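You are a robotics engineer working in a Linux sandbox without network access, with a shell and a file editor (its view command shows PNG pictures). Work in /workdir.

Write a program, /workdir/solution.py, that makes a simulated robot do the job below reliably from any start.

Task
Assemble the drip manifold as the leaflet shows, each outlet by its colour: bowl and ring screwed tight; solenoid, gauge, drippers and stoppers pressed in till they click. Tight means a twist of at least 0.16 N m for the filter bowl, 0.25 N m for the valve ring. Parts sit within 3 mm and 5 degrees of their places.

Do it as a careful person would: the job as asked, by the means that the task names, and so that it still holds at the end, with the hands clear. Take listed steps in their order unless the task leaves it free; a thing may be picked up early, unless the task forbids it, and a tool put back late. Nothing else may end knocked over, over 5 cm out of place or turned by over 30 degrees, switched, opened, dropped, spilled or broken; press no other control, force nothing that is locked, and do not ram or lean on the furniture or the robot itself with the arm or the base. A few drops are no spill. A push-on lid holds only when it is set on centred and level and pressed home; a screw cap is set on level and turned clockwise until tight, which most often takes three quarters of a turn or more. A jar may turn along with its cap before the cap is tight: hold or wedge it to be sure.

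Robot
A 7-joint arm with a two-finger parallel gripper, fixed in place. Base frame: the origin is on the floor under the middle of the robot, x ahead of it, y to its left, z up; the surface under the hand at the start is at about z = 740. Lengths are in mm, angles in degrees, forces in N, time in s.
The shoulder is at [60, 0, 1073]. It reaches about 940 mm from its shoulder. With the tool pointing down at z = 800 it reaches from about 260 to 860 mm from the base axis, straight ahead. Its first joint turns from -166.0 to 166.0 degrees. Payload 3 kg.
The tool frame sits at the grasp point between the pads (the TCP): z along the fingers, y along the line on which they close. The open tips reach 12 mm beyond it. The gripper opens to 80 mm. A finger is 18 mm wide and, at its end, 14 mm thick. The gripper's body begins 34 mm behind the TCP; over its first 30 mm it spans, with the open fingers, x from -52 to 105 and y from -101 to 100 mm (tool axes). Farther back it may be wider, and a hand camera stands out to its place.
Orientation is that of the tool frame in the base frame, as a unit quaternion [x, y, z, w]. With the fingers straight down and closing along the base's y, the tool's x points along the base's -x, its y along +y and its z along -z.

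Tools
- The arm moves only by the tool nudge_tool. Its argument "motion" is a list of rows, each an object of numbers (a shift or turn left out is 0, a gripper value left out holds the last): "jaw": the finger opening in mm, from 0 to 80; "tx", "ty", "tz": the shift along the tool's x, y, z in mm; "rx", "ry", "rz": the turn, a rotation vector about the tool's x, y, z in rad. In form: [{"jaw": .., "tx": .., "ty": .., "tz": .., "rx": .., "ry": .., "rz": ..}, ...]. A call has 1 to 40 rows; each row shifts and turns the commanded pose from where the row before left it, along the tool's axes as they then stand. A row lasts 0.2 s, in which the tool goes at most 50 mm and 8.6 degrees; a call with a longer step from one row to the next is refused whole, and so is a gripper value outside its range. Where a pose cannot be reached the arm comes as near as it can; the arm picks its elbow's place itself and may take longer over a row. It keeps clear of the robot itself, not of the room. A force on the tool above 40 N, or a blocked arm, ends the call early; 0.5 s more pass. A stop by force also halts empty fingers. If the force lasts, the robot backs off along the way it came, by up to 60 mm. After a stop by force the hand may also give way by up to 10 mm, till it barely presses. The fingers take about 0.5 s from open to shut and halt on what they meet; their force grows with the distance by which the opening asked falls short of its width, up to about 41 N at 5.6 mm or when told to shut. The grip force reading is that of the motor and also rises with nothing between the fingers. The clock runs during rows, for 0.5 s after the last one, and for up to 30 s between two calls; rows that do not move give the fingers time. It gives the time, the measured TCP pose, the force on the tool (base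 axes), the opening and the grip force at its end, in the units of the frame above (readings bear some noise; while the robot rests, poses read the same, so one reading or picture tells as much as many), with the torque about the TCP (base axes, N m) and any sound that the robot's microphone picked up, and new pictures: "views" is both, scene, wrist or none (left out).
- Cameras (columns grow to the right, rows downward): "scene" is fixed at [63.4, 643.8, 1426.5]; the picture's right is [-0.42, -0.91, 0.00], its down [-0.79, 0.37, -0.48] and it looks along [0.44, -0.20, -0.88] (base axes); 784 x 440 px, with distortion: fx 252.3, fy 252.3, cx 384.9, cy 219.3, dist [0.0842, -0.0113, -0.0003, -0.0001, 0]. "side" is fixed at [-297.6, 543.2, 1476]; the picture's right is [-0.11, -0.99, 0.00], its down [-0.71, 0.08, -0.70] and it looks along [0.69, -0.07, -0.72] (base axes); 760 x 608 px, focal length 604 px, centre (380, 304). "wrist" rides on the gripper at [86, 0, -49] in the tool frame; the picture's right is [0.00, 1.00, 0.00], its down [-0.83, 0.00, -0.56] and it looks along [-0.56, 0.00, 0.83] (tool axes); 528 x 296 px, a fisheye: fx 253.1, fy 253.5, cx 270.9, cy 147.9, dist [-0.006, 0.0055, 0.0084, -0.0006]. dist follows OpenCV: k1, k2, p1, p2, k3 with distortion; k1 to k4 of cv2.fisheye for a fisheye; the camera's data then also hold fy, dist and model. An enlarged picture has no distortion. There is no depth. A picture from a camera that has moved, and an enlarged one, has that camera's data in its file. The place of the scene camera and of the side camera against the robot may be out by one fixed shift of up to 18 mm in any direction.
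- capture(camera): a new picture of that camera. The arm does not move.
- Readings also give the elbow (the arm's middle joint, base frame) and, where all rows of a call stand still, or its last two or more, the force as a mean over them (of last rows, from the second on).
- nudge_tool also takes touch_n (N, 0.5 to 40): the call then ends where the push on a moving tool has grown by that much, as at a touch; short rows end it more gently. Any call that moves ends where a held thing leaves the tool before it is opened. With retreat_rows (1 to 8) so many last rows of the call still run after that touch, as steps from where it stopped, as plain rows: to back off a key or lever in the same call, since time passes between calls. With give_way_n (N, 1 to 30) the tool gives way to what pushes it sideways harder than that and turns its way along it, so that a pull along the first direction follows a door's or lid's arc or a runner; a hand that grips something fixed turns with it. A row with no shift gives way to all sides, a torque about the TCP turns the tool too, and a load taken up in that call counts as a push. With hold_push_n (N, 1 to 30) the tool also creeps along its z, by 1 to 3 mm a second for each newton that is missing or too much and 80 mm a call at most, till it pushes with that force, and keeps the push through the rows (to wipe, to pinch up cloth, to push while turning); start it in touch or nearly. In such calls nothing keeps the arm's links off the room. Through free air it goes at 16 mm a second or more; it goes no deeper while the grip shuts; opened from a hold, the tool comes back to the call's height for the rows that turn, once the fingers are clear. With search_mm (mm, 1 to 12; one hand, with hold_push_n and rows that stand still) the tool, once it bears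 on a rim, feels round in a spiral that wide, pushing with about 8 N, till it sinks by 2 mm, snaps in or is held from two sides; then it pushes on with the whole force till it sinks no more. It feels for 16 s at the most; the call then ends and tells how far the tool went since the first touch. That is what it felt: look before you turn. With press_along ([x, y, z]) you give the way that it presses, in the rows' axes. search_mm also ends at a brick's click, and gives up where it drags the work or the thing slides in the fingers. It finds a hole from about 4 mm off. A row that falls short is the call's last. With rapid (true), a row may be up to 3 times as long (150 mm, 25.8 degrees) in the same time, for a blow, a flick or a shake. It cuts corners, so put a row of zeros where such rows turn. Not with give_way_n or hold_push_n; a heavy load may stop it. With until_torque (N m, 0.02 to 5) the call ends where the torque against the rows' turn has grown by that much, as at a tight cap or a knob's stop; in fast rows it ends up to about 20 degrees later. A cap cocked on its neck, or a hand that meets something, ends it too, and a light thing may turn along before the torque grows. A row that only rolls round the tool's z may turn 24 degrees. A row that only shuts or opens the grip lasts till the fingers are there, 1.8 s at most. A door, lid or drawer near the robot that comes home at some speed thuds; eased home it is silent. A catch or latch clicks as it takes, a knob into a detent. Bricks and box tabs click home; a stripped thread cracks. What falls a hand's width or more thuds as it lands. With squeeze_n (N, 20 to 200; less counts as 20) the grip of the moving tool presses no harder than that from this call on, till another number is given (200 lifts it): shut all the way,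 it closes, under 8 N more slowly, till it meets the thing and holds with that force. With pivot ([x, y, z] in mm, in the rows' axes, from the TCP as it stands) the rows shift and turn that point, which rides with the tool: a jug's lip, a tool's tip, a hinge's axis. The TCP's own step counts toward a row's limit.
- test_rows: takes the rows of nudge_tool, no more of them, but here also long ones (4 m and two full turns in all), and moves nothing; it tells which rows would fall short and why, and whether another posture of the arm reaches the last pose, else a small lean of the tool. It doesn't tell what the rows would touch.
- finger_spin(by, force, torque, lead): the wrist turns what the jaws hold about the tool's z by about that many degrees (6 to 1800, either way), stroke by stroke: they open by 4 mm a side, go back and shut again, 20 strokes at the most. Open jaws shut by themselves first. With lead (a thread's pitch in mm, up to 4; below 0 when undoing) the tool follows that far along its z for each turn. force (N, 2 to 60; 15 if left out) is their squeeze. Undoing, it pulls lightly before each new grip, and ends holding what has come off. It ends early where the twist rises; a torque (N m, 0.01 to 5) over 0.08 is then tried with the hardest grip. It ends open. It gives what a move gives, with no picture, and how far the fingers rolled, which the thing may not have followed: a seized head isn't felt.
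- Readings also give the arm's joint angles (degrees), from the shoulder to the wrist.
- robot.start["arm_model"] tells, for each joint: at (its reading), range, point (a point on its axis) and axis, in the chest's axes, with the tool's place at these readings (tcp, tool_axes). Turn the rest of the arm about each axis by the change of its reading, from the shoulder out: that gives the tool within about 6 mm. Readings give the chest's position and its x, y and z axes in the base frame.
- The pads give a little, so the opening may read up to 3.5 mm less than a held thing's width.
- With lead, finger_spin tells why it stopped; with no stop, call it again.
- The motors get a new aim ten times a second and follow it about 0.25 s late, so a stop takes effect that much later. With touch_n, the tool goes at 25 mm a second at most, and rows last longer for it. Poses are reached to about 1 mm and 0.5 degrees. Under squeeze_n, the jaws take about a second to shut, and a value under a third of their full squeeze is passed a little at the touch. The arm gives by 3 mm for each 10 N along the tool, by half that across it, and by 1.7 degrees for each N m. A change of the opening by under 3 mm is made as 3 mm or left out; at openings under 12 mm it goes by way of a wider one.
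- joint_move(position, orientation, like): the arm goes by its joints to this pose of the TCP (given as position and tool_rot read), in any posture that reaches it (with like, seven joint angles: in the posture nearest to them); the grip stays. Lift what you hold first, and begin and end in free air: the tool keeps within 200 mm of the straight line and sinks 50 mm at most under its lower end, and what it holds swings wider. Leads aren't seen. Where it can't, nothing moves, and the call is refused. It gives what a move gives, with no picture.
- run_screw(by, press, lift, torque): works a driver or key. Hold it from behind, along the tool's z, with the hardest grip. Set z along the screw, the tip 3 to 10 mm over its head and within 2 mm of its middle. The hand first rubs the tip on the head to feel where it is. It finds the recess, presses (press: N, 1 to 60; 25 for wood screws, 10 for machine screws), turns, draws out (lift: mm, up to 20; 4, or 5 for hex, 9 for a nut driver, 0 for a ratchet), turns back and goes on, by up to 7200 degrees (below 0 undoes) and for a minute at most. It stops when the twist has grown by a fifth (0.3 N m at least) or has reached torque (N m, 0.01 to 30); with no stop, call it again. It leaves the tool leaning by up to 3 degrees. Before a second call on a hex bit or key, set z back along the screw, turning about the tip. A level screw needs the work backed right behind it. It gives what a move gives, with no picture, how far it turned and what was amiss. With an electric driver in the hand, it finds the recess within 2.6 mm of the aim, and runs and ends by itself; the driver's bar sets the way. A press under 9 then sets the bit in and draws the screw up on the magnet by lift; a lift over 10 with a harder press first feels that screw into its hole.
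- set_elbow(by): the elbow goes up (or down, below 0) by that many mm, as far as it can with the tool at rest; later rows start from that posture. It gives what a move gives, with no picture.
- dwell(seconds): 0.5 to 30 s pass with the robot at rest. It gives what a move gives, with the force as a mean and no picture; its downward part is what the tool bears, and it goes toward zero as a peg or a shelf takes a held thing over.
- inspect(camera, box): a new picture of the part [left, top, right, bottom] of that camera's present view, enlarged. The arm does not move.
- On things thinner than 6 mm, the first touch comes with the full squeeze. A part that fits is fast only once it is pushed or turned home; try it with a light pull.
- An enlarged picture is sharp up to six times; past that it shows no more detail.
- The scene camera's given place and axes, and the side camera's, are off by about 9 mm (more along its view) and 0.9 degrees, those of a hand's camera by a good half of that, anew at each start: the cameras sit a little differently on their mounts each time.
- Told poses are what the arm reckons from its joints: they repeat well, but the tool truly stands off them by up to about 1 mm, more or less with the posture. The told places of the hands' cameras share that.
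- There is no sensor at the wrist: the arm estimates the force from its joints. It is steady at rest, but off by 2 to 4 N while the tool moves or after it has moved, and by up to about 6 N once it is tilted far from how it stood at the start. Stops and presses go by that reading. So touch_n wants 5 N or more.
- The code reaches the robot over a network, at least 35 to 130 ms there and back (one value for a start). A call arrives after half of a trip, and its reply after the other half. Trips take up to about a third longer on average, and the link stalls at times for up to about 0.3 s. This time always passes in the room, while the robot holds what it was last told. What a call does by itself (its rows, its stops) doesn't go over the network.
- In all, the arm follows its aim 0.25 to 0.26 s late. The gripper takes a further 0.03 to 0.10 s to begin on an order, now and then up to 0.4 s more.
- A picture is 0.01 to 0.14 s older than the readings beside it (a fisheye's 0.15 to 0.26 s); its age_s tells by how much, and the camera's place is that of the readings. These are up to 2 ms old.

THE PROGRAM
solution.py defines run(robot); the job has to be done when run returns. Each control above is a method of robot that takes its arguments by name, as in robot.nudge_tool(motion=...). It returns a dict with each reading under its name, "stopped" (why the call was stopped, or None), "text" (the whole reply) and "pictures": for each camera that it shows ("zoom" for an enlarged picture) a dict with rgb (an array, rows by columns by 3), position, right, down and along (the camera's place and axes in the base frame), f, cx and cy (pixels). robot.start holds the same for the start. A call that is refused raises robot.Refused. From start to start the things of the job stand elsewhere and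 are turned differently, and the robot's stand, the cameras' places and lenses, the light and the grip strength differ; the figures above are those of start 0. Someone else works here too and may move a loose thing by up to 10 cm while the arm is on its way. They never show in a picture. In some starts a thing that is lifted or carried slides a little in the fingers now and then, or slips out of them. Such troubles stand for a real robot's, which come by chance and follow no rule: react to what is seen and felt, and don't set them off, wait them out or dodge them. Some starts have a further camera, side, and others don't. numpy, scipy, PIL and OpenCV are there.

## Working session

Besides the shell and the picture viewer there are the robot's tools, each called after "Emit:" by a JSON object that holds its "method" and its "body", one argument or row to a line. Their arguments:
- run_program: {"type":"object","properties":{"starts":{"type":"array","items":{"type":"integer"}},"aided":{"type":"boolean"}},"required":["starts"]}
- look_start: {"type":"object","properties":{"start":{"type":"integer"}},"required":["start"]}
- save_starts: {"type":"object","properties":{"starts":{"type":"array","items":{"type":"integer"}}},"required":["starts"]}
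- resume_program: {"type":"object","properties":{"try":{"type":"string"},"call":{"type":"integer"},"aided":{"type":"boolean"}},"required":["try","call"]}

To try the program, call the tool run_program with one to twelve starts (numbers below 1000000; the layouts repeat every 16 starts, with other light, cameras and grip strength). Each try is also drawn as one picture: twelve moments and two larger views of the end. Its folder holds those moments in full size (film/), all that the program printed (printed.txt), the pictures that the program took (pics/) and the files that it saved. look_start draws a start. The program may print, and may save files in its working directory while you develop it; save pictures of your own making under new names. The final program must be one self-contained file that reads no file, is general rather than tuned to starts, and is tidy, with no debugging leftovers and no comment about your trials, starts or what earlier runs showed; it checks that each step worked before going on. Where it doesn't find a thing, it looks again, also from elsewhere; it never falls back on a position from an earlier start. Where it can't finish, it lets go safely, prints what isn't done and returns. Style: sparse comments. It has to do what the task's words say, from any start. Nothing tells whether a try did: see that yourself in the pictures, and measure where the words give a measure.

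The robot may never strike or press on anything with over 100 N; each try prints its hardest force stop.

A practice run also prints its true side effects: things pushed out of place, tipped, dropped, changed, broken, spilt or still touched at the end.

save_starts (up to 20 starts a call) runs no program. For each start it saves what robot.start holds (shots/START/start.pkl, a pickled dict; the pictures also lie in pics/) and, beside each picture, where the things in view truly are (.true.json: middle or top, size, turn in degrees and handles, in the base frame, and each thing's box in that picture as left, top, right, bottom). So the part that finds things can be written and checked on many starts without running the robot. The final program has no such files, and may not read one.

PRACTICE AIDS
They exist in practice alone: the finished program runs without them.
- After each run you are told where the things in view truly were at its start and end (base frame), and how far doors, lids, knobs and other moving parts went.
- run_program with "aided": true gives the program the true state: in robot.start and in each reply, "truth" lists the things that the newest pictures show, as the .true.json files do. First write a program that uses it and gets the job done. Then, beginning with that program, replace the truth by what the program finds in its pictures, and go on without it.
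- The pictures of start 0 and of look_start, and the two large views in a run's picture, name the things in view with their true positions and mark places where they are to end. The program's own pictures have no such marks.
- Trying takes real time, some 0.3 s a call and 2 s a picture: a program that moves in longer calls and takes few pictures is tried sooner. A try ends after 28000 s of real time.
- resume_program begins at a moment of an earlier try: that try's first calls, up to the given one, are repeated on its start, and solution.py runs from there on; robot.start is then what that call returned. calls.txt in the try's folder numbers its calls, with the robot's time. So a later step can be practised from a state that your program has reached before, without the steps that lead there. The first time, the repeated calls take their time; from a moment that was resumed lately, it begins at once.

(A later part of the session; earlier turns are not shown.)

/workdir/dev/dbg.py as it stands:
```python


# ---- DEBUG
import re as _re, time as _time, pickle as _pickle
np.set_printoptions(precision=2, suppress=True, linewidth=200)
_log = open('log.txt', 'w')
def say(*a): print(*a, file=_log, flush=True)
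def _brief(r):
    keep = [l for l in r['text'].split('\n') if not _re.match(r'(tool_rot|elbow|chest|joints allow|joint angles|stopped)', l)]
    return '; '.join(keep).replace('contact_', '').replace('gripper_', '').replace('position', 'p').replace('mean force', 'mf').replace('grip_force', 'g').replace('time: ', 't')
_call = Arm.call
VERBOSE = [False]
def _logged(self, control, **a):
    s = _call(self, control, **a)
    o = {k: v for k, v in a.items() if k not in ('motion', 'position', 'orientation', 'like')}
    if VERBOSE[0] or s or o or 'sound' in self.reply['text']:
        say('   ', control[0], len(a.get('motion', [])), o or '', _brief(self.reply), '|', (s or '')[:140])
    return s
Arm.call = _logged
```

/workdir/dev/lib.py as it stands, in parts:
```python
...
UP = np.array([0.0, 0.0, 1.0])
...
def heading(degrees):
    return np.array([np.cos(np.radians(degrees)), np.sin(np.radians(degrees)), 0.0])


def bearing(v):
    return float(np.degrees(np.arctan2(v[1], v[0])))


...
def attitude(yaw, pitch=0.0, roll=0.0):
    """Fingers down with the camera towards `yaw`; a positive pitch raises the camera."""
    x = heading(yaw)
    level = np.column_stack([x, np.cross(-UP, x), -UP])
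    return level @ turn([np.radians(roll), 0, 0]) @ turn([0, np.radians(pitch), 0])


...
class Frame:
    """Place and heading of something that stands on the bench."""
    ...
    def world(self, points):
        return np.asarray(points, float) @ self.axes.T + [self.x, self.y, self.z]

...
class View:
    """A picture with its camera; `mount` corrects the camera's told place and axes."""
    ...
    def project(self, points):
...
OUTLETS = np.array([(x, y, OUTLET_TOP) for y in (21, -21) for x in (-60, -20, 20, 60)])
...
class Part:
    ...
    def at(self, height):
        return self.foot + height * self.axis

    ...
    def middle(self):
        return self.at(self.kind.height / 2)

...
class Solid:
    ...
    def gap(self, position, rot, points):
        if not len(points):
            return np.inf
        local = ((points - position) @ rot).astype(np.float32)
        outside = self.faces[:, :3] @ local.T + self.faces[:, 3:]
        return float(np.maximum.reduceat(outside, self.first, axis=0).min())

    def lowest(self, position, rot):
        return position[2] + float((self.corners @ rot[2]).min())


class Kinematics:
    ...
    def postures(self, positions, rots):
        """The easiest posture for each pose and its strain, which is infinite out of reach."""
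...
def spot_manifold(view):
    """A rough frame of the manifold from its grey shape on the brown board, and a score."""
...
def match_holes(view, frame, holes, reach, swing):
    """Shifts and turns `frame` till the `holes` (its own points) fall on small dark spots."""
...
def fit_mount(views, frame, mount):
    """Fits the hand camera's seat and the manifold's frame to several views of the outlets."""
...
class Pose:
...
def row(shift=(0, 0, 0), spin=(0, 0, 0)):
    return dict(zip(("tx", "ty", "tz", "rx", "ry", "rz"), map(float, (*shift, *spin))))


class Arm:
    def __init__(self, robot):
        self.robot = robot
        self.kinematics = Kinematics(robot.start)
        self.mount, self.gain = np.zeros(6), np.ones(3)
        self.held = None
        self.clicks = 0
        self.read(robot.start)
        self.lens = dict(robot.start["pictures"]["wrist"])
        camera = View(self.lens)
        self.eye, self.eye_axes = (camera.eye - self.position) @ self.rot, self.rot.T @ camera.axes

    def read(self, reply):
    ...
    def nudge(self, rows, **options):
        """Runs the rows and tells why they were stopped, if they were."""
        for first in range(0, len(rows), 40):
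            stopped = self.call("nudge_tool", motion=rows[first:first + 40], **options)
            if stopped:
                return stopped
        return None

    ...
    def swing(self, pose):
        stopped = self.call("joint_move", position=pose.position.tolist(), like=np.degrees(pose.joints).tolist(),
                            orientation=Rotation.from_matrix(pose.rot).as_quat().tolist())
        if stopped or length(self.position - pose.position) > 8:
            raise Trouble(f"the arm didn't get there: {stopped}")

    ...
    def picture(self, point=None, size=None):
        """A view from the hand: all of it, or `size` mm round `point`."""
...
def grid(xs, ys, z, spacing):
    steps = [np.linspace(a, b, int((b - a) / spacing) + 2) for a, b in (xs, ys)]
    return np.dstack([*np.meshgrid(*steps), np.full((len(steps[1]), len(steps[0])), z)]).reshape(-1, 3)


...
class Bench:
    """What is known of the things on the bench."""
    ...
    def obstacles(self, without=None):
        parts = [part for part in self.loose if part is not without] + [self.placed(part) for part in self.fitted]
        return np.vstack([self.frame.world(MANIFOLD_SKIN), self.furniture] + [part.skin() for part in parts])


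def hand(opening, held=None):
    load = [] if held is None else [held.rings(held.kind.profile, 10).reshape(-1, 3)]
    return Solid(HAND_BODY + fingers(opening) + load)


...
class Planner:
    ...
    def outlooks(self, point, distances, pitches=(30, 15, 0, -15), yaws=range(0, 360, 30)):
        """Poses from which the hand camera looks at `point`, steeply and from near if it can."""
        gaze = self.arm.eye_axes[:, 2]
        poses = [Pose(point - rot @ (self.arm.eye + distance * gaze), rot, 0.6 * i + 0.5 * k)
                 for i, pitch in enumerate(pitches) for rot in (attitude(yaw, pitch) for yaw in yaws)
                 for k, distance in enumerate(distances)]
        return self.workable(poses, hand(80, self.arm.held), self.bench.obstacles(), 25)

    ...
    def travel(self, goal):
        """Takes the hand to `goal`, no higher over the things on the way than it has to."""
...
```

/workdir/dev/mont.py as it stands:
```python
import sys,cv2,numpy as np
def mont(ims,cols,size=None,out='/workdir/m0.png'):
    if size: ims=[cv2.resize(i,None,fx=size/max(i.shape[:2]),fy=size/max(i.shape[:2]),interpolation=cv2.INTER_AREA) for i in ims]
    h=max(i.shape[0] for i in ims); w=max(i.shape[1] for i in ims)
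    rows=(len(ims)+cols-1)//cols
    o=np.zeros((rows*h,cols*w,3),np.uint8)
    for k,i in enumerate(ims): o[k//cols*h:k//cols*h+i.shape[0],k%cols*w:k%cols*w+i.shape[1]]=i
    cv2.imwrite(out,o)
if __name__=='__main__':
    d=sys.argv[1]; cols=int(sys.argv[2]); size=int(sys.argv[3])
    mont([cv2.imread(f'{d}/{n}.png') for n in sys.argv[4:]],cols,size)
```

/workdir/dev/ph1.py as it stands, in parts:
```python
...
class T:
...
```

```bash
cd /workdir/dev; cat > t2.py <<'E'
import pickle,json,os
os.chdir('/tmp')
src=open('/workdir/dev/lib.py').read()+open('/workdir/dev/dbg.py').read()+open('/workdir/dev/ph1.py').read()
exec(src)
class R:
    start=pickle.load(open('/workdir/shots/6/start.pkl','rb'))
    def capture(s,camera): return {'truth':json.load(open('/workdir/shots/6/pics/000_side.true.json'))}
x=T(R())
for part in x.b.loose:
    if part.tilt<5: continue
    w=2*part.kind.radius; solid=hand(w+14); out=[]
    for pitch in (45,35,25,0,-25):
        Rr=attitude(bearing(-part.axis),pitch) if pitch>=0 else attitude(bearing(part.axis),pitch)
        p=part.at(18.5 if w<22 else 30)-3.2*Rr[:,2]; p[2]+=max(0,742-solid.lowest(p,Rr))
        q,s=x.arm.kinematics.postures(p[None],Rr[None])
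        out.append('%d: z%.1f gap %.0f strain %.1f'%(pitch,p[2]-740.4,solid.gap(p,Rr,x.b.obstacles(part)),s[0]))
    print(part.kind.name,part.middle.round(),round(bearing(-part.axis)),' | '.join(out))
E
python t2.py
```

```text
solenoid [ 693. -121.  754.] -120 45: z15.8 gap -21 strain 0.2 | 35: z16.1 gap -15 strain 0.1 | 25: z16.4 gap -8 strain 0.1 | 0: z16.7 gap 8 strain 0.0 | -25: z16.4 gap -8 strain 2.0
red dripper [451. 122. 750.] 139 45: z14.7 gap -27 strain 0.1 | 35: z15.2 gap -18 strain 0.2 | 25: z15.2 gap -5 strain 0.2 | 0: z13.6 gap -0 strain 0.5 | -25: z15.2 gap -11 strain 0.2
blue dripper [ 327. -236.  750.] -48 45: z14.7 gap 29 strain inf | 35: z15.2 gap 33 strain inf | 25: z15.2 gap 41 strain 3.9 | 0: z13.6 gap 30 strain 1.1 | -25: z15.2 gap 41 strain 4.1
green dripper [ 778. -339.  750.] 115 45: z14.7 gap 33 strain inf | 35: z15.2 gap 32 strain inf | 25: z15.2 gap 29 strain inf | 0: z13.6 gap 20 strain 1.5 | -25: z15.2 gap 29 strain inf
green dripper [ 684. -203.  750.] 136 45: z14.7 gap -11 strain inf | 35: z15.2 gap -8 strain 0.4 | 25: z15.2 gap -1 strain 0.1 | 0: z13.6 gap 10 strain 0.0 | -25: z15.2 gap 5 strain 0.1
red dripper [ 723. -301.  750.] -21 45: z14.7 gap -3 strain 1.9 | 35: z15.2 gap 4 strain 0.6 | 25: z15.2 gap 12 strain 0.2 | 0: z13.6 gap 13 strain 0.3 | -25: z15.2 gap 1 strain 0.1
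blue dripper [ 546. -455.  750.] -118 45: z14.7 gap 6 strain 0.3 | 35: z15.2 gap 12 strain 0.2 | 25: z15.2 gap 17 strain 0.1 | 0: z13.6 gap 30 strain 0.0 | -25: z15.2 gap 5 strain 0.6
```

```bash
cd /workdir/dev; python - <<'E'
from lib import *
import pickle
from mont import mont
ims=[]
for n in list(range(16)):
    s=pickle.load(open(f'../shots/{n}/start.pkl','rb')); v=View(s['pictures']['side']); fr,sc=spot_manifold(v)
    xs=np.arange(-700,520,3.); ys=np.arange(480,-300,-3.)
    G=np.dstack([*np.meshgrid(xs,ys),np.full((len(ys),len(xs)),9.)])
    im=cv2.remap(v.image,v.project(fr.world(G)).astype(np.float32)-.5,None,cv2.INTER_LINEAR).astype(np.uint8)[:,:,::-1].copy()
    cv2.putText(im,str(n),(4,18),0,.6,(0,255,255),2); ims.append(im)
mont(ims,4)
E
```

```text
(no output)
```

View /workdir/m0.png

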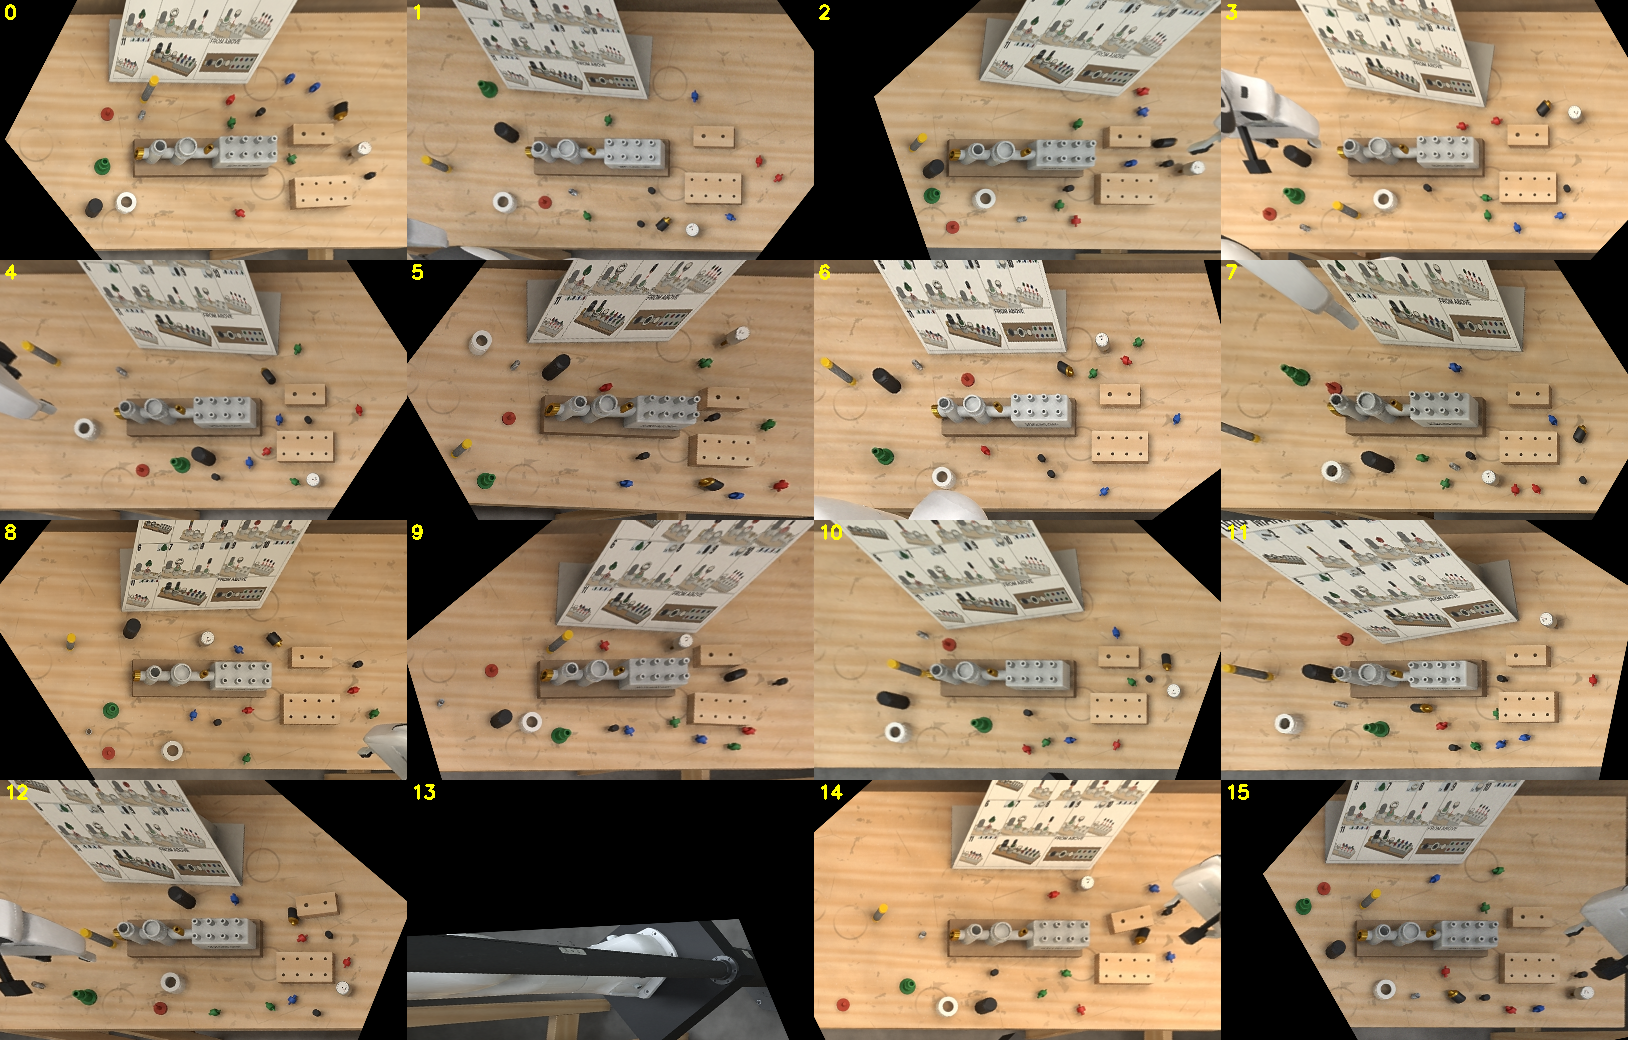

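```bash
cd /workdir/dev; python - <<'E'
s=open('dbg.py').read()
s+='''

PICS = []
_picture = Arm.picture
def _kept(self, point=None, size=None):
    v = _picture(self, point, size)
    PICS.append(dict(picture={k: w for k, w in v.picture.items()}, position=self.position, rot=self.rot, opening=self.opening, mount=self.mount, gain=self.gain,
                     time=self.reply['time'], point=point, held=self.held and (self.held.kind.name, self.held.foot, self.held.axis)))
    v.number = len(PICS) - 1
    return v
Arm.picture = _kept
def dump(**more): _pickle.dump(dict(pics=PICS, **more), open('pics.pkl', 'wb'))
'''
open('dbg.py','w').write(s)
E
cat > s2.py <<'E'

def run(robot):
    arm = Arm(robot); b = Bench(); p = Planner(arm, b); kin = arm.kinematics
    az = bearing(arm.position - kin.shoulder)
    pos, R = kin.shoulder * [1, 1, 0] + 470 * heading(az) + 1120 * UP, attitude(az + 180, 18)
    arm.swing(Pose(pos, R, joints=kin.postures(pos[None], R[None])[0][0])); arm.nudge([row()])
    b.frame, sc = spot_manifold(arm.picture()); say(b.frame, sc)
    lf = grid((-500, 200), (0, 297), 0, 15)
    b.furniture = b.frame.world(np.column_stack([lf[:, 0], 90 + lf[:, 1] * .5, lf[:, 1] * .866]))
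    near_ = b.frame.yaw - 90
    def look(P, *a):
        o = p.outlooks(b.frame.world(P), *a)
        if not o: say('no outlook', P); return False
        p.travel(o[0]); say('look', P, '%.1f' % o[0].cost, np.degrees(arm.joints).round(), arm.reply['time']); return True
    if look([-150, 200, 80], (420, 460, 380), (-10, 0), [near_]):
        arm.picture(); arm.picture(b.frame.world([-50, 220, 45]), 330)
    views = []
    for i, (dy, pitch, d) in enumerate([(0, 30, 300), (0, 0, 200), (70, 22, 210), (-70, 22, 210)]):
        if look([0, 0, 65], (d, d + 30, d + 60), (pitch, pitch - 8), [near_ + dy, near_ + dy * .8]):
            views.append(arm.picture(b.frame.world([0, 0, 65]), 210))
            if i == 0: b.frame, sc = match_holes(views[0], b.frame, OUTLETS - UP, 30, 8); say(b.frame, sc)
    b.frame, arm.mount, res = fit_mount(views, b.frame, np.zeros(6)); say(b.frame, arm.mount.round(2), res)
    for xm in (250, 0, -270, -520):
        if look([xm, -10, 0], (380, 340, 420), (30, 20, 10, 0), [near_ + d for d in (0, -20, 20)]): arm.picture()
    f = b.frame; dump(frame=(f.x, f.y, f.yaw, f.z), mount=arm.mount)
E
cat lib.py dbg.py s2.py > ../solution.py; cat > t3.py <<'E'
import pickle,json,os,sys,time
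os.chdir('/tmp')
exec(open('/workdir/solution.py').read())
class R:
    Refused=KeyError
    def __init__(s,n):
        s.start=pickle.load(open(f'/workdir/shots/{n}/start.pkl','rb'))
for n in (6,):
    arm=Arm(R(n)); b=Bench(); p=Planner(arm,b); b.frame=Frame(550.8,-60,270); near_=180
    lf = grid((-500, 200), (0, 297), 0, 15)
    b.furniture = b.frame.world(np.column_stack([lf[:, 0], 90 + lf[:, 1] * .5, lf[:, 1] * .866]))
    for P,a in [([-150, 200, 80], ((420, 460, 380), (-10, 0), [near_]))]+[([xm, -10, 0], ((380, 340, 420), (30, 20, 10, 0), [near_ + d for d in (0, -20, 20)])) for xm in (250,0,-270,-520)]:
        t=time.time(); o=p.outlooks(b.frame.world(P),*a); print(P,len(o),o and (o[0].cost,o[0].position),time.time()-t)
E
python t3.py
```

```text
[-150, 200, 80] 6 (np.float64(0.15618514360439206), array([ 550.64,   89.85, 1086.84])) 0.025799989700317383
[250, -10, 0] 36 (np.float64(0.17655628414818023), array([ 561.98, -310.13, 1033.19])) 0.05762124061584473
[0, -10, 0] 36 (np.float64(0.12000435099329154), array([ 561.98,  -60.13, 1033.19])) 0.09330344200134277
[-270, -10, 0] 36 (np.float64(0.08414541208435844), array([ 561.98,  209.87, 1033.19])) 0.09349393844604492
[-520, -10, 0] 33 (np.float64(0.1973010893894292), array([ 560.65,  452.64, 1033.19])) 0.0569760799407959
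```

Emit:
{"method": "run_program", "body": {
  "starts": [32,33,34,36,37,40,43,44,45,46]
}}

```text
start 32: the program ran to its end; ended at 30 s after 31 calls; force stops 0; side effects: none; picture: runs/015_start32/film.png
truly, at the start (base frame, mm): filter screen middle [369.0, 741.0, 775.0], turned -96.0 degrees; valve diaphragm middle [258.0, 789.0, 749.0], turned 127.0 degrees; diaphragm spring middle [324.0, 711.0, 749.0], turned 100.0 degrees; valve bonnet middle [132.0, 687.0, 756.0], turned 115.0 degrees; filter bowl middle [15.0, 615.0, 763.0], turned -159.0 degrees; valve ring middle [100.0, 559.0, 749.0], turned -71.0 degrees; valve solenoid middle [747.0, 291.0, 753.0], turned -137.0 degrees; pressure gauge middle [688.0, 175.0, 758.0], turned -149.0 degrees; red dripper middle [319.0, 293.0, 750.0], turned -149.0 degrees; blue dripper middle [716.0, 469.0, 750.0], turned -167.0 degrees; black outlet stopper middle [679.0, 91.0, 750.0], turned -105.0 degrees; green dripper middle [497.0, 502.0, 750.0], turned -129.0 degrees; green dripper middle [546.0, 297.0, 750.0], turned -108.0 degrees; red dripper middle [543.0, 552.0, 750.0], turned 100.0 degrees; blue dripper middle [749.0, 397.0, 750.0], turned 85.0 degrees; black outlet stopper middle [575.0, 462.0, 752.0], turned -165.0 degrees
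truly, at the end (base frame, mm): filter screen middle [369.0, 741.0, 775.0], turned -96.0 degrees; valve diaphragm middle [258.0, 789.0, 749.0], turned 127.0 degrees; diaphragm spring middle [324.0, 711.0, 749.0], turned 100.0 degrees; valve bonnet middle [132.0, 687.0, 756.0], turned 115.0 degrees; filter bowl middle [15.0, 615.0, 763.0], turned -159.0 degrees; valve ring middle [100.0, 559.0, 749.0], turned -71.0 degrees; valve solenoid middle [747.0, 291.0, 753.0], turned -137.0 degrees; pressure gauge middle [688.0, 175.0, 758.0], turned -149.0 degrees; red dripper middle [319.0, 293.0, 750.0], turned -149.0 degrees; blue dripper middle [716.0, 469.0, 750.0], turned -167.0 degrees; black outlet stopper middle [679.0, 91.0, 750.0], turned -105.0 degrees; green dripper middle [497.0, 502.0, 750.0], turned -129.0 degrees; green dripper middle [546.0, 297.0, 750.0], turned -108.0 degrees; red dripper middle [543.0, 552.0, 750.0], turned 100.0 degrees; blue dripper middle [749.0, 397.0, 750.0], turned 85.0 degrees; black outlet stopper middle [575.0, 462.0, 752.0], turned -165.0 degrees

start 33: the program ran to its end; ended at 32 s after 31 calls; force stops 0; side effects: none; picture: runs/015_start33/film.png
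truly, at the start (base frame, mm): filter screen middle [510.0, 570.0, 775.0], turned 118.0 degrees; valve diaphragm middle [414.0, 275.0, 749.0], turned -152.0 degrees; diaphragm spring middle [444.0, 188.0, 749.0], turned -28.0 degrees; valve bonnet middle [752.0, 446.0, 756.0], turned 70.0 degrees; filter bowl middle [614.0, 377.0, 763.0], turned 10.0 degrees; valve ring middle [410.0, 390.0, 749.0], turned -33.0 degrees; valve solenoid middle [352.0, -87.0, 753.0], turned -45.0 degrees; pressure gauge middle [330.0, -181.0, 758.0], turned 122.0 degrees; red dripper middle [546.0, -370.0, 750.0], turned -105.0 degrees; blue dripper middle [376.0, -285.0, 750.0], turned -115.0 degrees; black outlet stopper middle [450.0, -52.0, 752.0], turned -175.0 degrees; green dripper middle [662.0, 84.0, 750.0], turned 166.0 degrees; green dripper middle [372.0, 143.0, 750.0], turned 29.0 degrees; red dripper middle [496.0, -430.0, 750.0], turned -139.0 degrees; blue dripper middle [739.0, -175.0, 750.0], turned -94.0 degrees; black outlet stopper middle [349.0, -21.0, 752.0], turned 57.0 degrees
truly, at the end (base frame, mm): filter screen middle [510.0, 570.0, 775.0], turned 118.0 degrees; valve diaphragm middle [414.0, 275.0, 749.0], turned -152.0 degrees; diaphragm spring middle [444.0, 188.0, 749.0], turned -28.0 degrees; valve bonnet middle [752.0, 446.0, 756.0], turned 70.0 degrees; filter bowl middle [614.0, 377.0, 763.0], turned 10.0 degrees; valve ring middle [410.0, 390.0, 749.0], turned -33.0 degrees; valve solenoid middle [352.0, -87.0, 753.0], turned -45.0 degrees; pressure gauge middle [330.0, -181.0, 758.0], turned 122.0 degrees; red dripper middle [546.0, -370.0, 750.0], turned -105.0 degrees; blue dripper middle [376.0, -285.0, 750.0], turned -115.0 degrees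; black outlet stopper middle [450.0, -52.0, 752.0], turned -175.0 degrees; green dripper middle [662.0, 84.0, 750.0], turned 166.0 degrees; green dripper middle [372.0, 143.0, 750.0], turned 29.0 degrees; red dripper middle [496.0, -430.0, 750.0], turned -139.0 degrees; blue dripper middle [739.0, -175.0, 750.0], turned -94.0 degrees; black outlet stopper middle [349.0, -21.0, 752.0], turned 57.0 degrees

start 34: the program ran to its end; ended at 33 s after 31 calls; force stops 0; side effects: none; picture: runs/015_start34/film.png
truly, at the start (base frame, mm): filter screen middle [269.0, 697.0, 775.0], turned -35.0 degrees; valve diaphragm middle [187.0, 439.0, 749.0], turned -106.0 degrees; diaphragm spring middle [349.0, 313.0, 749.0], turned 87.0 degrees; valve bonnet middle [209.0, 552.0, 756.0], turned 130.0 degrees; filter bowl middle [257.0, 610.0, 763.0], turned -37.0 degrees; valve ring middle [310.0, 437.0, 749.0], turned -51.0 degrees; valve solenoid middle [809.0, 179.0, 753.0], turned -40.0 degrees; pressure gauge middle [795.0, 78.0, 758.0], turned -132.0 degrees; red dripper middle [873.0, 334.0, 750.0], turned 18.0 degrees; blue dripper middle [831.0, 292.0, 750.0], turned -99.0 degrees; black outlet stopper middle [766.0, 132.0, 752.0], turned -111.0 degrees; green dripper middle [667.0, 400.0, 750.0], turned 24.0 degrees; green dripper middle [457.0, 264.0, 750.0], turned 38.0 degrees; red dripper middle [460.0, 195.0, 750.0], turned -43.0 degrees; blue dripper middle [698.0, 204.0, 750.0], turned -119.0 degrees; black outlet stopper middle [508.0, 284.0, 752.0], turned -166.0 degrees
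truly, at the end (base frame, mm): filter screen middle [269.0, 697.0, 775.0], turned -35.0 degrees; valve diaphragm middle [187.0, 439.0, 749.0], turned -106.0 degrees; diaphragm spring middle [349.0, 313.0, 749.0], turned 87.0 degrees; valve bonnet middle [209.0, 552.0, 756.0], turned 130.0 degrees; filter bowl middle [257.0, 610.0, 763.0], turned -37.0 degrees; valve ring middle [310.0, 437.0, 749.0], turned -51.0 degrees; valve solenoid middle [809.0, 179.0, 753.0], turned -40.0 degrees; pressure gauge middle [795.0, 78.0, 758.0], turned -132.0 degrees; red dripper middle [873.0, 334.0, 750.0], turned 18.0 degrees; blue dripper middle [831.0, 292.0, 750.0], turned -99.0 degrees; black outlet stopper middle [766.0, 132.0, 752.0], turned -111.0 degrees; green dripper middle [667.0, 400.0, 750.0], turned 24.0 degrees; green dripper middle [457.0, 264.0, 750.0], turned 38.0 degrees; red dripper middle [460.0, 195.0, 750.0], turned -43.0 degrees; blue dripper middle [698.0, 204.0, 750.0], turned -119.0 degrees; black outlet stopper middle [508.0, 284.0, 752.0], turned -166.0 degrees

start 36: the program ran to its end; ended at 31 s after 31 calls; force stops 0; side effects: none; picture: runs/015_start36/film.png
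truly, at the start (base frame, mm): filter screen middle [280.0, 816.0, 775.0], turned -38.0 degrees; valve diaphragm middle [232.0, 396.0, 749.0], turned -9.0 degrees; diaphragm spring middle [402.0, 647.0, 749.0], turned -129.0 degrees; valve bonnet middle [328.0, 322.0, 756.0], turned -56.0 degrees; filter bowl middle [398.0, 278.0, 763.0], turned -3.0 degrees; valve ring middle [205.0, 596.0, 749.0], turned 117.0 degrees; valve solenoid middle [705.0, 319.0, 753.0], turned 83.0 degrees; pressure gauge middle [579.0, -8.0, 758.0], turned 65.0 degrees; red dripper middle [541.0, 163.0, 750.0], turned -100.0 degrees; blue dripper middle [479.0, 176.0, 750.0], turned 46.0 degrees; black outlet stopper middle [379.0, 213.0, 752.0], turned 113.0 degrees; green dripper middle [535.0, 37.0, 750.0], turned 104.0 degrees; green dripper middle [825.0, 315.0, 750.0], turned -161.0 degrees; red dripper middle [824.0, 53.0, 750.0], turned -31.0 degrees; blue dripper middle [635.0, 205.0, 750.0], turned -54.0 degrees; black outlet stopper middle [695.0, 137.0, 752.0], turned 122.0 degrees
truly, at the end (base frame, mm): filter screen middle [280.0, 816.0, 775.0], turned -38.0 degrees; valve diaphragm middle [232.0, 396.0, 749.0], turned -9.0 degrees; diaphragm spring middle [402.0, 647.0, 749.0], turned -129.0 degrees; valve bonnet middle [328.0, 322.0, 756.0], turned -56.0 degrees; filter bowl middle [398.0, 278.0, 763.0], turned -3.0 degrees; valve ring middle [205.0, 596.0, 749.0], turned 117.0 degrees; valve solenoid middle [705.0, 319.0, 753.0], turned 83.0 degrees; pressure gauge middle [579.0, -8.0, 758.0], turned 65.0 degrees; red dripper middle [541.0, 163.0, 750.0], turned -100.0 degrees; blue dripper middle [479.0, 176.0, 750.0], turned 46.0 degrees; black outlet stopper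 middle [379.0, 213.0, 752.0], turned 113.0 degrees; green dripper middle [535.0, 37.0, 750.0], turned 104.0 degrees; green dripper middle [825.0, 315.0, 750.0], turned -161.0 degrees; red dripper middle [824.0, 53.0, 750.0], turned -31.0 degrees; blue dripper middle [635.0, 205.0, 750.0], turned -54.0 degrees; black outlet stopper middle [695.0, 137.0, 752.0], turned 122.0 degrees

start 37: the program ran to its end; ended at 32 s after 31 calls; force stops 0; side effects: none; picture: runs/015_start37/film.png
truly, at the start (base frame, mm): filter screen middle [621.0, 18.0, 775.0], turned 138.0 degrees; valve diaphragm middle [590.0, -174.0, 749.0], turned 104.0 degrees; diaphragm spring middle [695.0, -291.0, 749.0], turned -179.0 degrees; valve bonnet middle [498.0, 6.0, 756.0], turned 94.0 degrees; filter bowl middle [607.0, -358.0, 763.0], turned -100.0 degrees; valve ring middle [816.0, -260.0, 749.0], turned -65.0 degrees; valve solenoid middle [43.0, -467.0, 753.0], turned 20.0 degrees; pressure gauge middle [318.0, -797.0, 758.0], turned 123.0 degrees; red dripper middle [461.0, -442.0, 750.0], turned 63.0 degrees; blue dripper middle [208.0, -291.0, 750.0], turned 33.0 degrees; black outlet stopper middle [238.0, -376.0, 752.0], turned -8.0 degrees; green dripper middle [52.0, -714.0, 750.0], turned -62.0 degrees; green dripper middle [314.0, -706.0, 750.0], turned 6.0 degrees; red dripper middle [-106.0, -620.0, 750.0], turned -151.0 degrees; blue dripper middle [-39.0, -504.0, 750.0], turned 130.0 degrees; black outlet stopper middle [183.0, -603.0, 752.0], turned -55.0 degrees
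truly, at the end (base frame, mm): filter screen middle [621.0, 18.0, 775.0], turned 138.0 degrees; valve diaphragm middle [590.0, -174.0, 749.0], turned 104.0 degrees; diaphragm spring middle [695.0, -291.0, 749.0], turned -179.0 degrees; valve bonnet middle [498.0, 6.0, 756.0], turned 94.0 degrees; filter bowl middle [607.0, -358.0, 763.0], turned -100.0 degrees; valve ring middle [816.0, -260.0, 749.0], turned -65.0 degrees; valve solenoid middle [43.0, -467.0, 753.0], turned 20.0 degrees; pressure gauge middle [318.0, -797.0, 758.0], turned 123.0 degrees; red dripper middle [461.0, -442.0, 750.0], turned 63.0 degrees; blue dripper middle [208.0, -291.0, 750.0], turned 33.0 degrees; black outlet stopper middle [238.0, -376.0, 752.0], turned -8.0 degrees; green dripper middle [52.0, -714.0, 750.0], turned -62.0 degrees; green dripper middle [314.0, -706.0, 750.0], turned 6.0 degrees; red dripper middle [-106.0, -620.0, 750.0], turned -151.0 degrees; blue dripper middle [-39.0, -504.0, 750.0], turned 130.0 degrees; black outlet stopper middle [183.0, -603.0, 752.0], turned -55.0 degrees

start 40: the program ran to its end; ended at 33 s after 31 calls; force stops 0; side effects: none; picture: runs/015_start40/film.png
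truly, at the start (base frame, mm): filter screen middle [290.0, 837.0, 775.0], turned -172.0 degrees; valve diaphragm middle [146.0, 526.0, 749.0], turned 96.0 degrees; diaphragm spring middle [148.0, 614.0, 749.0], turned -108.0 degrees; valve bonnet middle [242.0, 613.0, 756.0], turned 38.0 degrees; filter bowl middle [452.0, 742.0, 763.0], turned -163.0 degrees; valve ring middle [285.0, 398.0, 749.0], turned 33.0 degrees; valve solenoid middle [738.0, 417.0, 753.0], turned -92.0 degrees; pressure gauge middle [585.0, 564.0, 758.0], turned -19.0 degrees; red dripper middle [534.0, 323.0, 750.0], turned -151.0 degrees; blue dripper middle [407.0, 429.0, 750.0], turned -154.0 degrees; black outlet stopper middle [861.0, 191.0, 752.0], turned -120.0 degrees; green dripper middle [427.0, 223.0, 750.0], turned 22.0 degrees; green dripper middle [797.0, 49.0, 750.0], turned -170.0 degrees; red dripper middle [803.0, 142.0, 750.0], turned -120.0 degrees; blue dripper middle [643.0, 472.0, 750.0], turned -175.0 degrees; black outlet stopper middle [440.0, 364.0, 752.0], turned 117.0 degrees
truly, at the end (base frame, mm): filter screen middle [290.0, 837.0, 775.0], turned -172.0 degrees; valve diaphragm middle [146.0, 526.0, 749.0], turned 96.0 degrees; diaphragm spring middle [148.0, 614.0, 749.0], turned -108.0 degrees; valve bonnet middle [242.0, 613.0, 756.0], turned 38.0 degrees; filter bowl middle [452.0, 742.0, 763.0], turned -163.0 degrees; valve ring middle [285.0, 398.0, 749.0], turned 33.0 degrees; valve solenoid middle [738.0, 417.0, 753.0], turned -92.0 degrees; pressure gauge middle [585.0, 564.0, 758.0], turned -19.0 degrees; red dripper middle [534.0, 323.0, 750.0], turned -151.0 degrees; blue dripper middle [407.0, 429.0, 750.0], turned -154.0 degrees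; black outlet stopper middle [861.0, 191.0, 752.0], turned -120.0 degrees; green dripper middle [427.0, 223.0, 750.0], turned 22.0 degrees; green dripper middle [797.0, 49.0, 750.0], turned -170.0 degrees; red dripper middle [803.0, 142.0, 750.0], turned -120.0 degrees; blue dripper middle [643.0, 472.0, 750.0], turned -175.0 degrees; black outlet stopper middle [440.0, 364.0, 752.0], turned 117.0 degrees

start 43: the program ran to its end; ended at 31 s after 31 calls; force stops 0; side effects: none; picture: runs/015_start43/film.png
truly, at the start (base frame, mm): filter screen middle [567.0, 475.0, 775.0], turned 34.0 degrees; valve diaphragm middle [678.0, 232.0, 749.0], turned 130.0 degrees; diaphragm spring middle [477.0, 243.0, 749.0], turned 172.0 degrees; valve bonnet middle [401.0, 129.0, 756.0], turned -73.0 degrees; filter bowl middle [566.0, 279.0, 763.0], turned -33.0 degrees; valve ring middle [419.0, 400.0, 749.0], turned 162.0 degrees; valve solenoid middle [461.0, -15.0, 753.0], turned -92.0 degrees; pressure gauge middle [713.0, -412.0, 758.0], turned -155.0 degrees; red dripper middle [539.0, -531.0, 750.0], turned -94.0 degrees; blue dripper middle [369.0, -323.0, 750.0], turned 104.0 degrees; black outlet stopper middle [546.0, -260.0, 752.0], turned 66.0 degrees; green dripper middle [345.0, -172.0, 750.0], turned -136.0 degrees; green dripper middle [442.0, -239.0, 750.0], turned 93.0 degrees; red dripper middle [407.0, -68.0, 750.0], turned -145.0 degrees; blue dripper middle [350.0, -249.0, 750.0], turned -135.0 degrees; black outlet stopper middle [340.0, -112.0, 752.0], turned -97.0 degrees
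truly, at the end (base frame, mm): filter screen middle [567.0, 475.0, 775.0], turned 34.0 degrees; valve diaphragm middle [678.0, 232.0, 749.0], turned 130.0 degrees; diaphragm spring middle [477.0, 243.0, 749.0], turned 172.0 degrees; valve bonnet middle [401.0, 129.0, 756.0], turned -73.0 degrees; filter bowl middle [566.0, 279.0, 763.0], turned -33.0 degrees; valve ring middle [419.0, 400.0, 749.0], turned 162.0 degrees; valve solenoid middle [461.0, -15.0, 753.0], turned -92.0 degrees; pressure gauge middle [713.0, -412.0, 758.0], turned -155.0 degrees; red dripper middle [539.0, -531.0, 750.0], turned -94.0 degrees; blue dripper middle [369.0, -323.0, 750.0], turned 104.0 degrees; black outlet stopper middle [546.0, -260.0, 752.0], turned 66.0 degrees; green dripper middle [345.0, -172.0, 750.0], turned -136.0 degrees; green dripper middle [442.0, -239.0, 750.0], turned 93.0 degrees; red dripper middle [407.0, -68.0, 750.0], turned -145.0 degrees; blue dripper middle [350.0, -249.0, 750.0], turned -135.0 degrees; black outlet stopper middle [340.0, -112.0, 752.0], turned -97.0 degrees

start 44: the program ran to its end; ended at 31 s after 31 calls; force stops 0; side effects: none; picture: runs/015_start44/film.png
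truly, at the start (base frame, mm): filter screen middle [638.0, 262.0, 775.0], turned -40.0 degrees; valve diaphragm middle [441.0, 114.0, 749.0], turned 20.0 degrees; diaphragm spring middle [511.0, 479.0, 749.0], turned 144.0 degrees; valve bonnet middle [476.0, 334.0, 756.0], turned 26.0 degrees; filter bowl middle [767.0, 30.0, 763.0], turned -125.0 degrees; valve ring middle [515.0, 68.0, 749.0], turned 178.0 degrees; valve solenoid middle [714.0, -299.0, 753.0], turned -178.0 degrees; pressure gauge middle [490.0, -458.0, 758.0], turned -14.0 degrees; red dripper middle [576.0, -459.0, 750.0], turned -111.0 degrees; blue dripper middle [769.0, -118.0, 750.0], turned 9.0 degrees; black outlet stopper middle [421.0, -371.0, 752.0], turned 177.0 degrees; green dripper middle [443.0, -228.0, 750.0], turned 48.0 degrees; green dripper middle [426.0, -59.0, 750.0], turned 111.0 degrees; red dripper middle [651.0, -324.0, 750.0], turned -148.0 degrees; blue dripper middle [463.0, -293.0, 750.0], turned -126.0 degrees; black outlet stopper middle [657.0, -409.0, 752.0], turned 33.0 degrees
truly, at the end (base frame, mm): filter screen middle [638.0, 262.0, 775.0], turned -40.0 degrees; valve diaphragm middle [441.0, 114.0, 749.0], turned 20.0 degrees; diaphragm spring middle [511.0, 479.0, 749.0], turned 144.0 degrees; valve bonnet middle [476.0, 334.0, 756.0], turned 26.0 degrees; filter bowl middle [767.0, 30.0, 763.0], turned -125.0 degrees; valve ring middle [515.0, 68.0, 749.0], turned 178.0 degrees; valve solenoid middle [714.0, -299.0, 753.0], turned -178.0 degrees; pressure gauge middle [490.0, -458.0, 758.0], turned -14.0 degrees; red dripper middle [576.0, -459.0, 750.0], turned -111.0 degrees; blue dripper middle [769.0, -118.0, 750.0], turned 9.0 degrees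; black outlet stopper middle [421.0, -371.0, 752.0], turned 177.0 degrees; green dripper middle [443.0, -228.0, 750.0], turned 48.0 degrees; green dripper middle [426.0, -59.0, 750.0], turned 111.0 degrees; red dripper middle [651.0, -324.0, 750.0], turned -148.0 degrees; blue dripper middle [463.0, -293.0, 750.0], turned -126.0 degrees; black outlet stopper middle [657.0, -409.0, 752.0], turned 33.0 degrees

start 45: the program crashed; ended at 18 s after 19 calls; force stops 0; side effects: none; picture: runs/015_start45/film.png
truly, at the start (base frame, mm): filter screen middle [230.0, 649.0, 775.0], turned 64.0 degrees; valve diaphragm middle [376.0, 640.0, 749.0], turned 146.0 degrees; diaphragm spring middle [134.0, 569.0, 749.0], turned -56.0 degrees; valve bonnet middle [143.0, 496.0, 756.0], turned 134.0 degrees; filter bowl middle [204.0, 453.0, 763.0], turned 103.0 degrees; valve ring middle [67.0, 635.0, 749.0], turned -47.0 degrees; valve solenoid middle [345.0, 368.0, 753.0], turned -103.0 degrees; pressure gauge middle [638.0, 43.0, 758.0], turned 180.0 degrees; red dripper middle [525.0, 493.0, 750.0], turned -49.0 degrees; blue dripper middle [374.0, 301.0, 750.0], turned -101.0 degrees; black outlet stopper middle [440.0, 165.0, 752.0], turned 81.0 degrees; green dripper middle [551.0, 21.0, 750.0], turned 44.0 degrees; green dripper middle [287.0, 250.0, 750.0], turned 103.0 degrees; red dripper middle [595.0, 501.0, 750.0], turned 131.0 degrees; blue dripper middle [729.0, 340.0, 750.0], turned 66.0 degrees; black outlet stopper middle [279.0, 311.0, 752.0], turned -127.0 degrees
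truly, at the end (base frame, mm): filter screen middle [230.0, 649.0, 775.0], turned 64.0 degrees; valve diaphragm middle [376.0, 640.0, 749.0], turned 146.0 degrees; diaphragm spring middle [134.0, 569.0, 749.0], turned -56.0 degrees; valve bonnet middle [143.0, 496.0, 756.0], turned 134.0 degrees; filter bowl middle [204.0, 453.0, 763.0], turned 103.0 degrees; valve ring middle [67.0, 635.0, 749.0], turned -47.0 degrees; valve solenoid middle [345.0, 368.0, 753.0], turned -103.0 degrees; pressure gauge middle [638.0, 43.0, 758.0], turned 180.0 degrees; red dripper middle [525.0, 493.0, 750.0], turned -49.0 degrees; blue dripper middle [374.0, 301.0, 750.0], turned -101.0 degrees; black outlet stopper middle [440.0, 165.0, 752.0], turned 81.0 degrees; green dripper middle [551.0, 21.0, 750.0], turned 44.0 degrees; green dripper middle [287.0, 250.0, 750.0], turned 103.0 degrees; red dripper middle [595.0, 501.0, 750.0], turned 131.0 degrees; blue dripper middle [729.0, 340.0, 750.0], turned 66.0 degrees; black outlet stopper middle [279.0, 311.0, 752.0], turned -127.0 degrees
Traceback (most recent call last):
  File "solution.py", line 1012, in run
    b.frame, arm.mount, res = fit_mount(views, b.frame, np.zeros(6)); say(b.frame, arm.mount.round(2), res)
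                              ~~~~~~~~~^^^^^^^^^^^^^^^^^^^^^^^^^^^^^
  File "solution.py", line 474, in fit_mount
    raise Trouble("the outlets can't be made out")
<run_path>.Trouble: the outlets can't be made out

start 46: the program ran to its end; ended at 31 s after 31 calls; force stops 0; side effects: none; picture: runs/015_start46/film.png
truly, at the start (base frame, mm): filter screen middle [104.0, 763.0, 775.0], turned 113.0 degrees; valve diaphragm middle [-153.0, 646.0, 749.0], turned -154.0 degrees; diaphragm spring middle [164.0, 628.0, 749.0], turned 92.0 degrees; valve bonnet middle [26.0, 548.0, 756.0], turned -126.0 degrees; filter bowl middle [142.0, 343.0, 763.0], turned -161.0 degrees; valve ring middle [63.0, 421.0, 749.0], turned 102.0 degrees; valve solenoid middle [629.0, 159.0, 753.0], turned -159.0 degrees; pressure gauge middle [605.0, 395.0, 758.0], turned 140.0 degrees; red dripper middle [530.0, 436.0, 750.0], turned -115.0 degrees; blue dripper middle [650.0, 52.0, 750.0], turned 62.0 degrees; black outlet stopper middle [732.0, 158.0, 752.0], turned -23.0 degrees; green dripper middle [391.0, 240.0, 750.0], turned -73.0 degrees; green dripper middle [297.0, 246.0, 750.0], turned 180.0 degrees; red dripper middle [347.0, 130.0, 750.0], turned 156.0 degrees; blue dripper middle [760.0, 235.0, 750.0], turned 10.0 degrees; black outlet stopper middle [234.0, 395.0, 752.0], turned 20.0 degrees
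truly, at the end (base frame, mm): filter screen middle [104.0, 763.0, 775.0], turned 113.0 degrees; valve diaphragm middle [-153.0, 646.0, 749.0], turned -154.0 degrees; diaphragm spring middle [164.0, 628.0, 749.0], turned 92.0 degrees; valve bonnet middle [26.0, 548.0, 756.0], turned -126.0 degrees; filter bowl middle [142.0, 343.0, 763.0], turned -161.0 degrees; valve ring middle [63.0, 421.0, 749.0], turned 102.0 degrees; valve solenoid middle [629.0, 159.0, 753.0], turned -159.0 degrees; pressure gauge middle [605.0, 395.0, 758.0], turned 140.0 degrees; red dripper middle [530.0, 436.0, 750.0], turned -115.0 degrees; blue dripper middle [650.0, 52.0, 750.0], turned 62.0 degrees; black outlet stopper middle [732.0, 158.0, 752.0], turned -23.0 degrees; green dripper middle [391.0, 240.0, 750.0], turned -73.0 degrees; green dripper middle [297.0, 246.0, 750.0], turned 180.0 degrees; red dripper middle [347.0, 130.0, 750.0], turned 156.0 degrees; blue dripper middle [760.0, 235.0, 750.0], turned 10.0 degrees; black outlet stopper middle [234.0, 395.0, 752.0], turned 20.0 degrees
```

```bash
cd /workdir; for d in runs/015_*; do echo $d $(grep Frame $d/log.txt | sed 's/np.float64//g; s/\([0-9]\.[0-9][0-9]\)[0-9]*/\1/g' | tr '\n' ' ' | sed 's/Frame//g; s/[xyz]=//g; s/yaw=//g; s/[()]//g'); done; grep -h "no outlook" runs/015_*/log.txt; ls runs/015_start45/pics | grep png | tr '\n' ' '; cd dev; python mont.py ../runs/015_start45/pics 4 390 $(ls ../runs/015_start45/pics | grep png | grep -v ^000 | sed 's/.png//')
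```

```text
runs/015_start32 424.51, 406.00, 315, 740.0 0.85 432.51, 409.00, 315.0, 740.0 0.95 430.70, 417.37, 315.03, 739.97 [ 6.15 2.4 4.12 -0.26 0.26 0.05] 0.11
runs/015_start33 546.88, -10.65, 270, 740.0 0.89 547.88, -16.65, 270.0, 740.0 0.95 549.81, -9.23, 270.13, 740.24 [ 4.88 2.44 -4.13 0.38 0.41 -0.21] 0.12
runs/015_start34 538.41, 385.50, 318, 740.0 0.72 534.41, 382.50, 315.0, 740.0 0.96 537.34, 381.50, 314.91, 741.44 [-1.36 1.27 -0.78 0.28 -0.36 -0.05] 0.13
runs/015_start36 530.35, 307.90, 315, 740.0 0.90 534.35, 309.90, 314.0, 740.0 0.96 537.67, 311.77, 314.78, 740.70 [-1.58 2.67 2.53 0.05 0.08 -0.42] 0.11
runs/015_start37 306.23, -461.29, 225, 740.0 0.90 308.23, -462.29, 224.0, 740.0 0.96 311.53, -465.99, 225.25, 740.77 [ 1.01 4.82 -0.6 0.1 -0.26 -0.82] 0.14
runs/015_start40 565.44, 409.78, 315, 740.0 0.79 569.44, 415.78, 314.0, 740.0 0.90 572.34, 416.90, 314.76, 740.67 [-0.41 1.71 5.54 -0.23 -0.23 -0.21] 0.14
runs/015_start43 548.12, -115.83, 270, 740.0 0.91 551.12, -109.83, 270.0, 740.0 0.91 550.02, -110.51, 269.95, 741.15 [ -0.65 -1.72 -10.71 0.16 0.05 0.39] 0.12
runs/015_start44 642.13, -113.24, 270, 740.0 0.90 646.13, -110.24, 270.0, 740.0 0.93 649.40, -109.89, 269.55, 740.29 [-0.25 1.21 8.38 -0.19 0.12 0.39] 0.16
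runs/015_start45 466.58, 380.49, 315, 740.0 0.89 465.58, 385.49, 314.0, 740.0 0.93
runs/015_start46 436.67, 345.20, 315, 740.0 0.84 432.67, 352.20, 315.0, 740.0 0.95 431.39, 346.80, 315.18, 740.72 [-3.32 -5.5 -4.68 0.05 0.07 -0.11] 0.14
000_scene.png 000_side.png 000_wrist.png 003_wrist.png 007_wrist.png 008_zoom.png 011_zoom.png 015_zoom.png 018_zoom.png 022_zoom.png 
```

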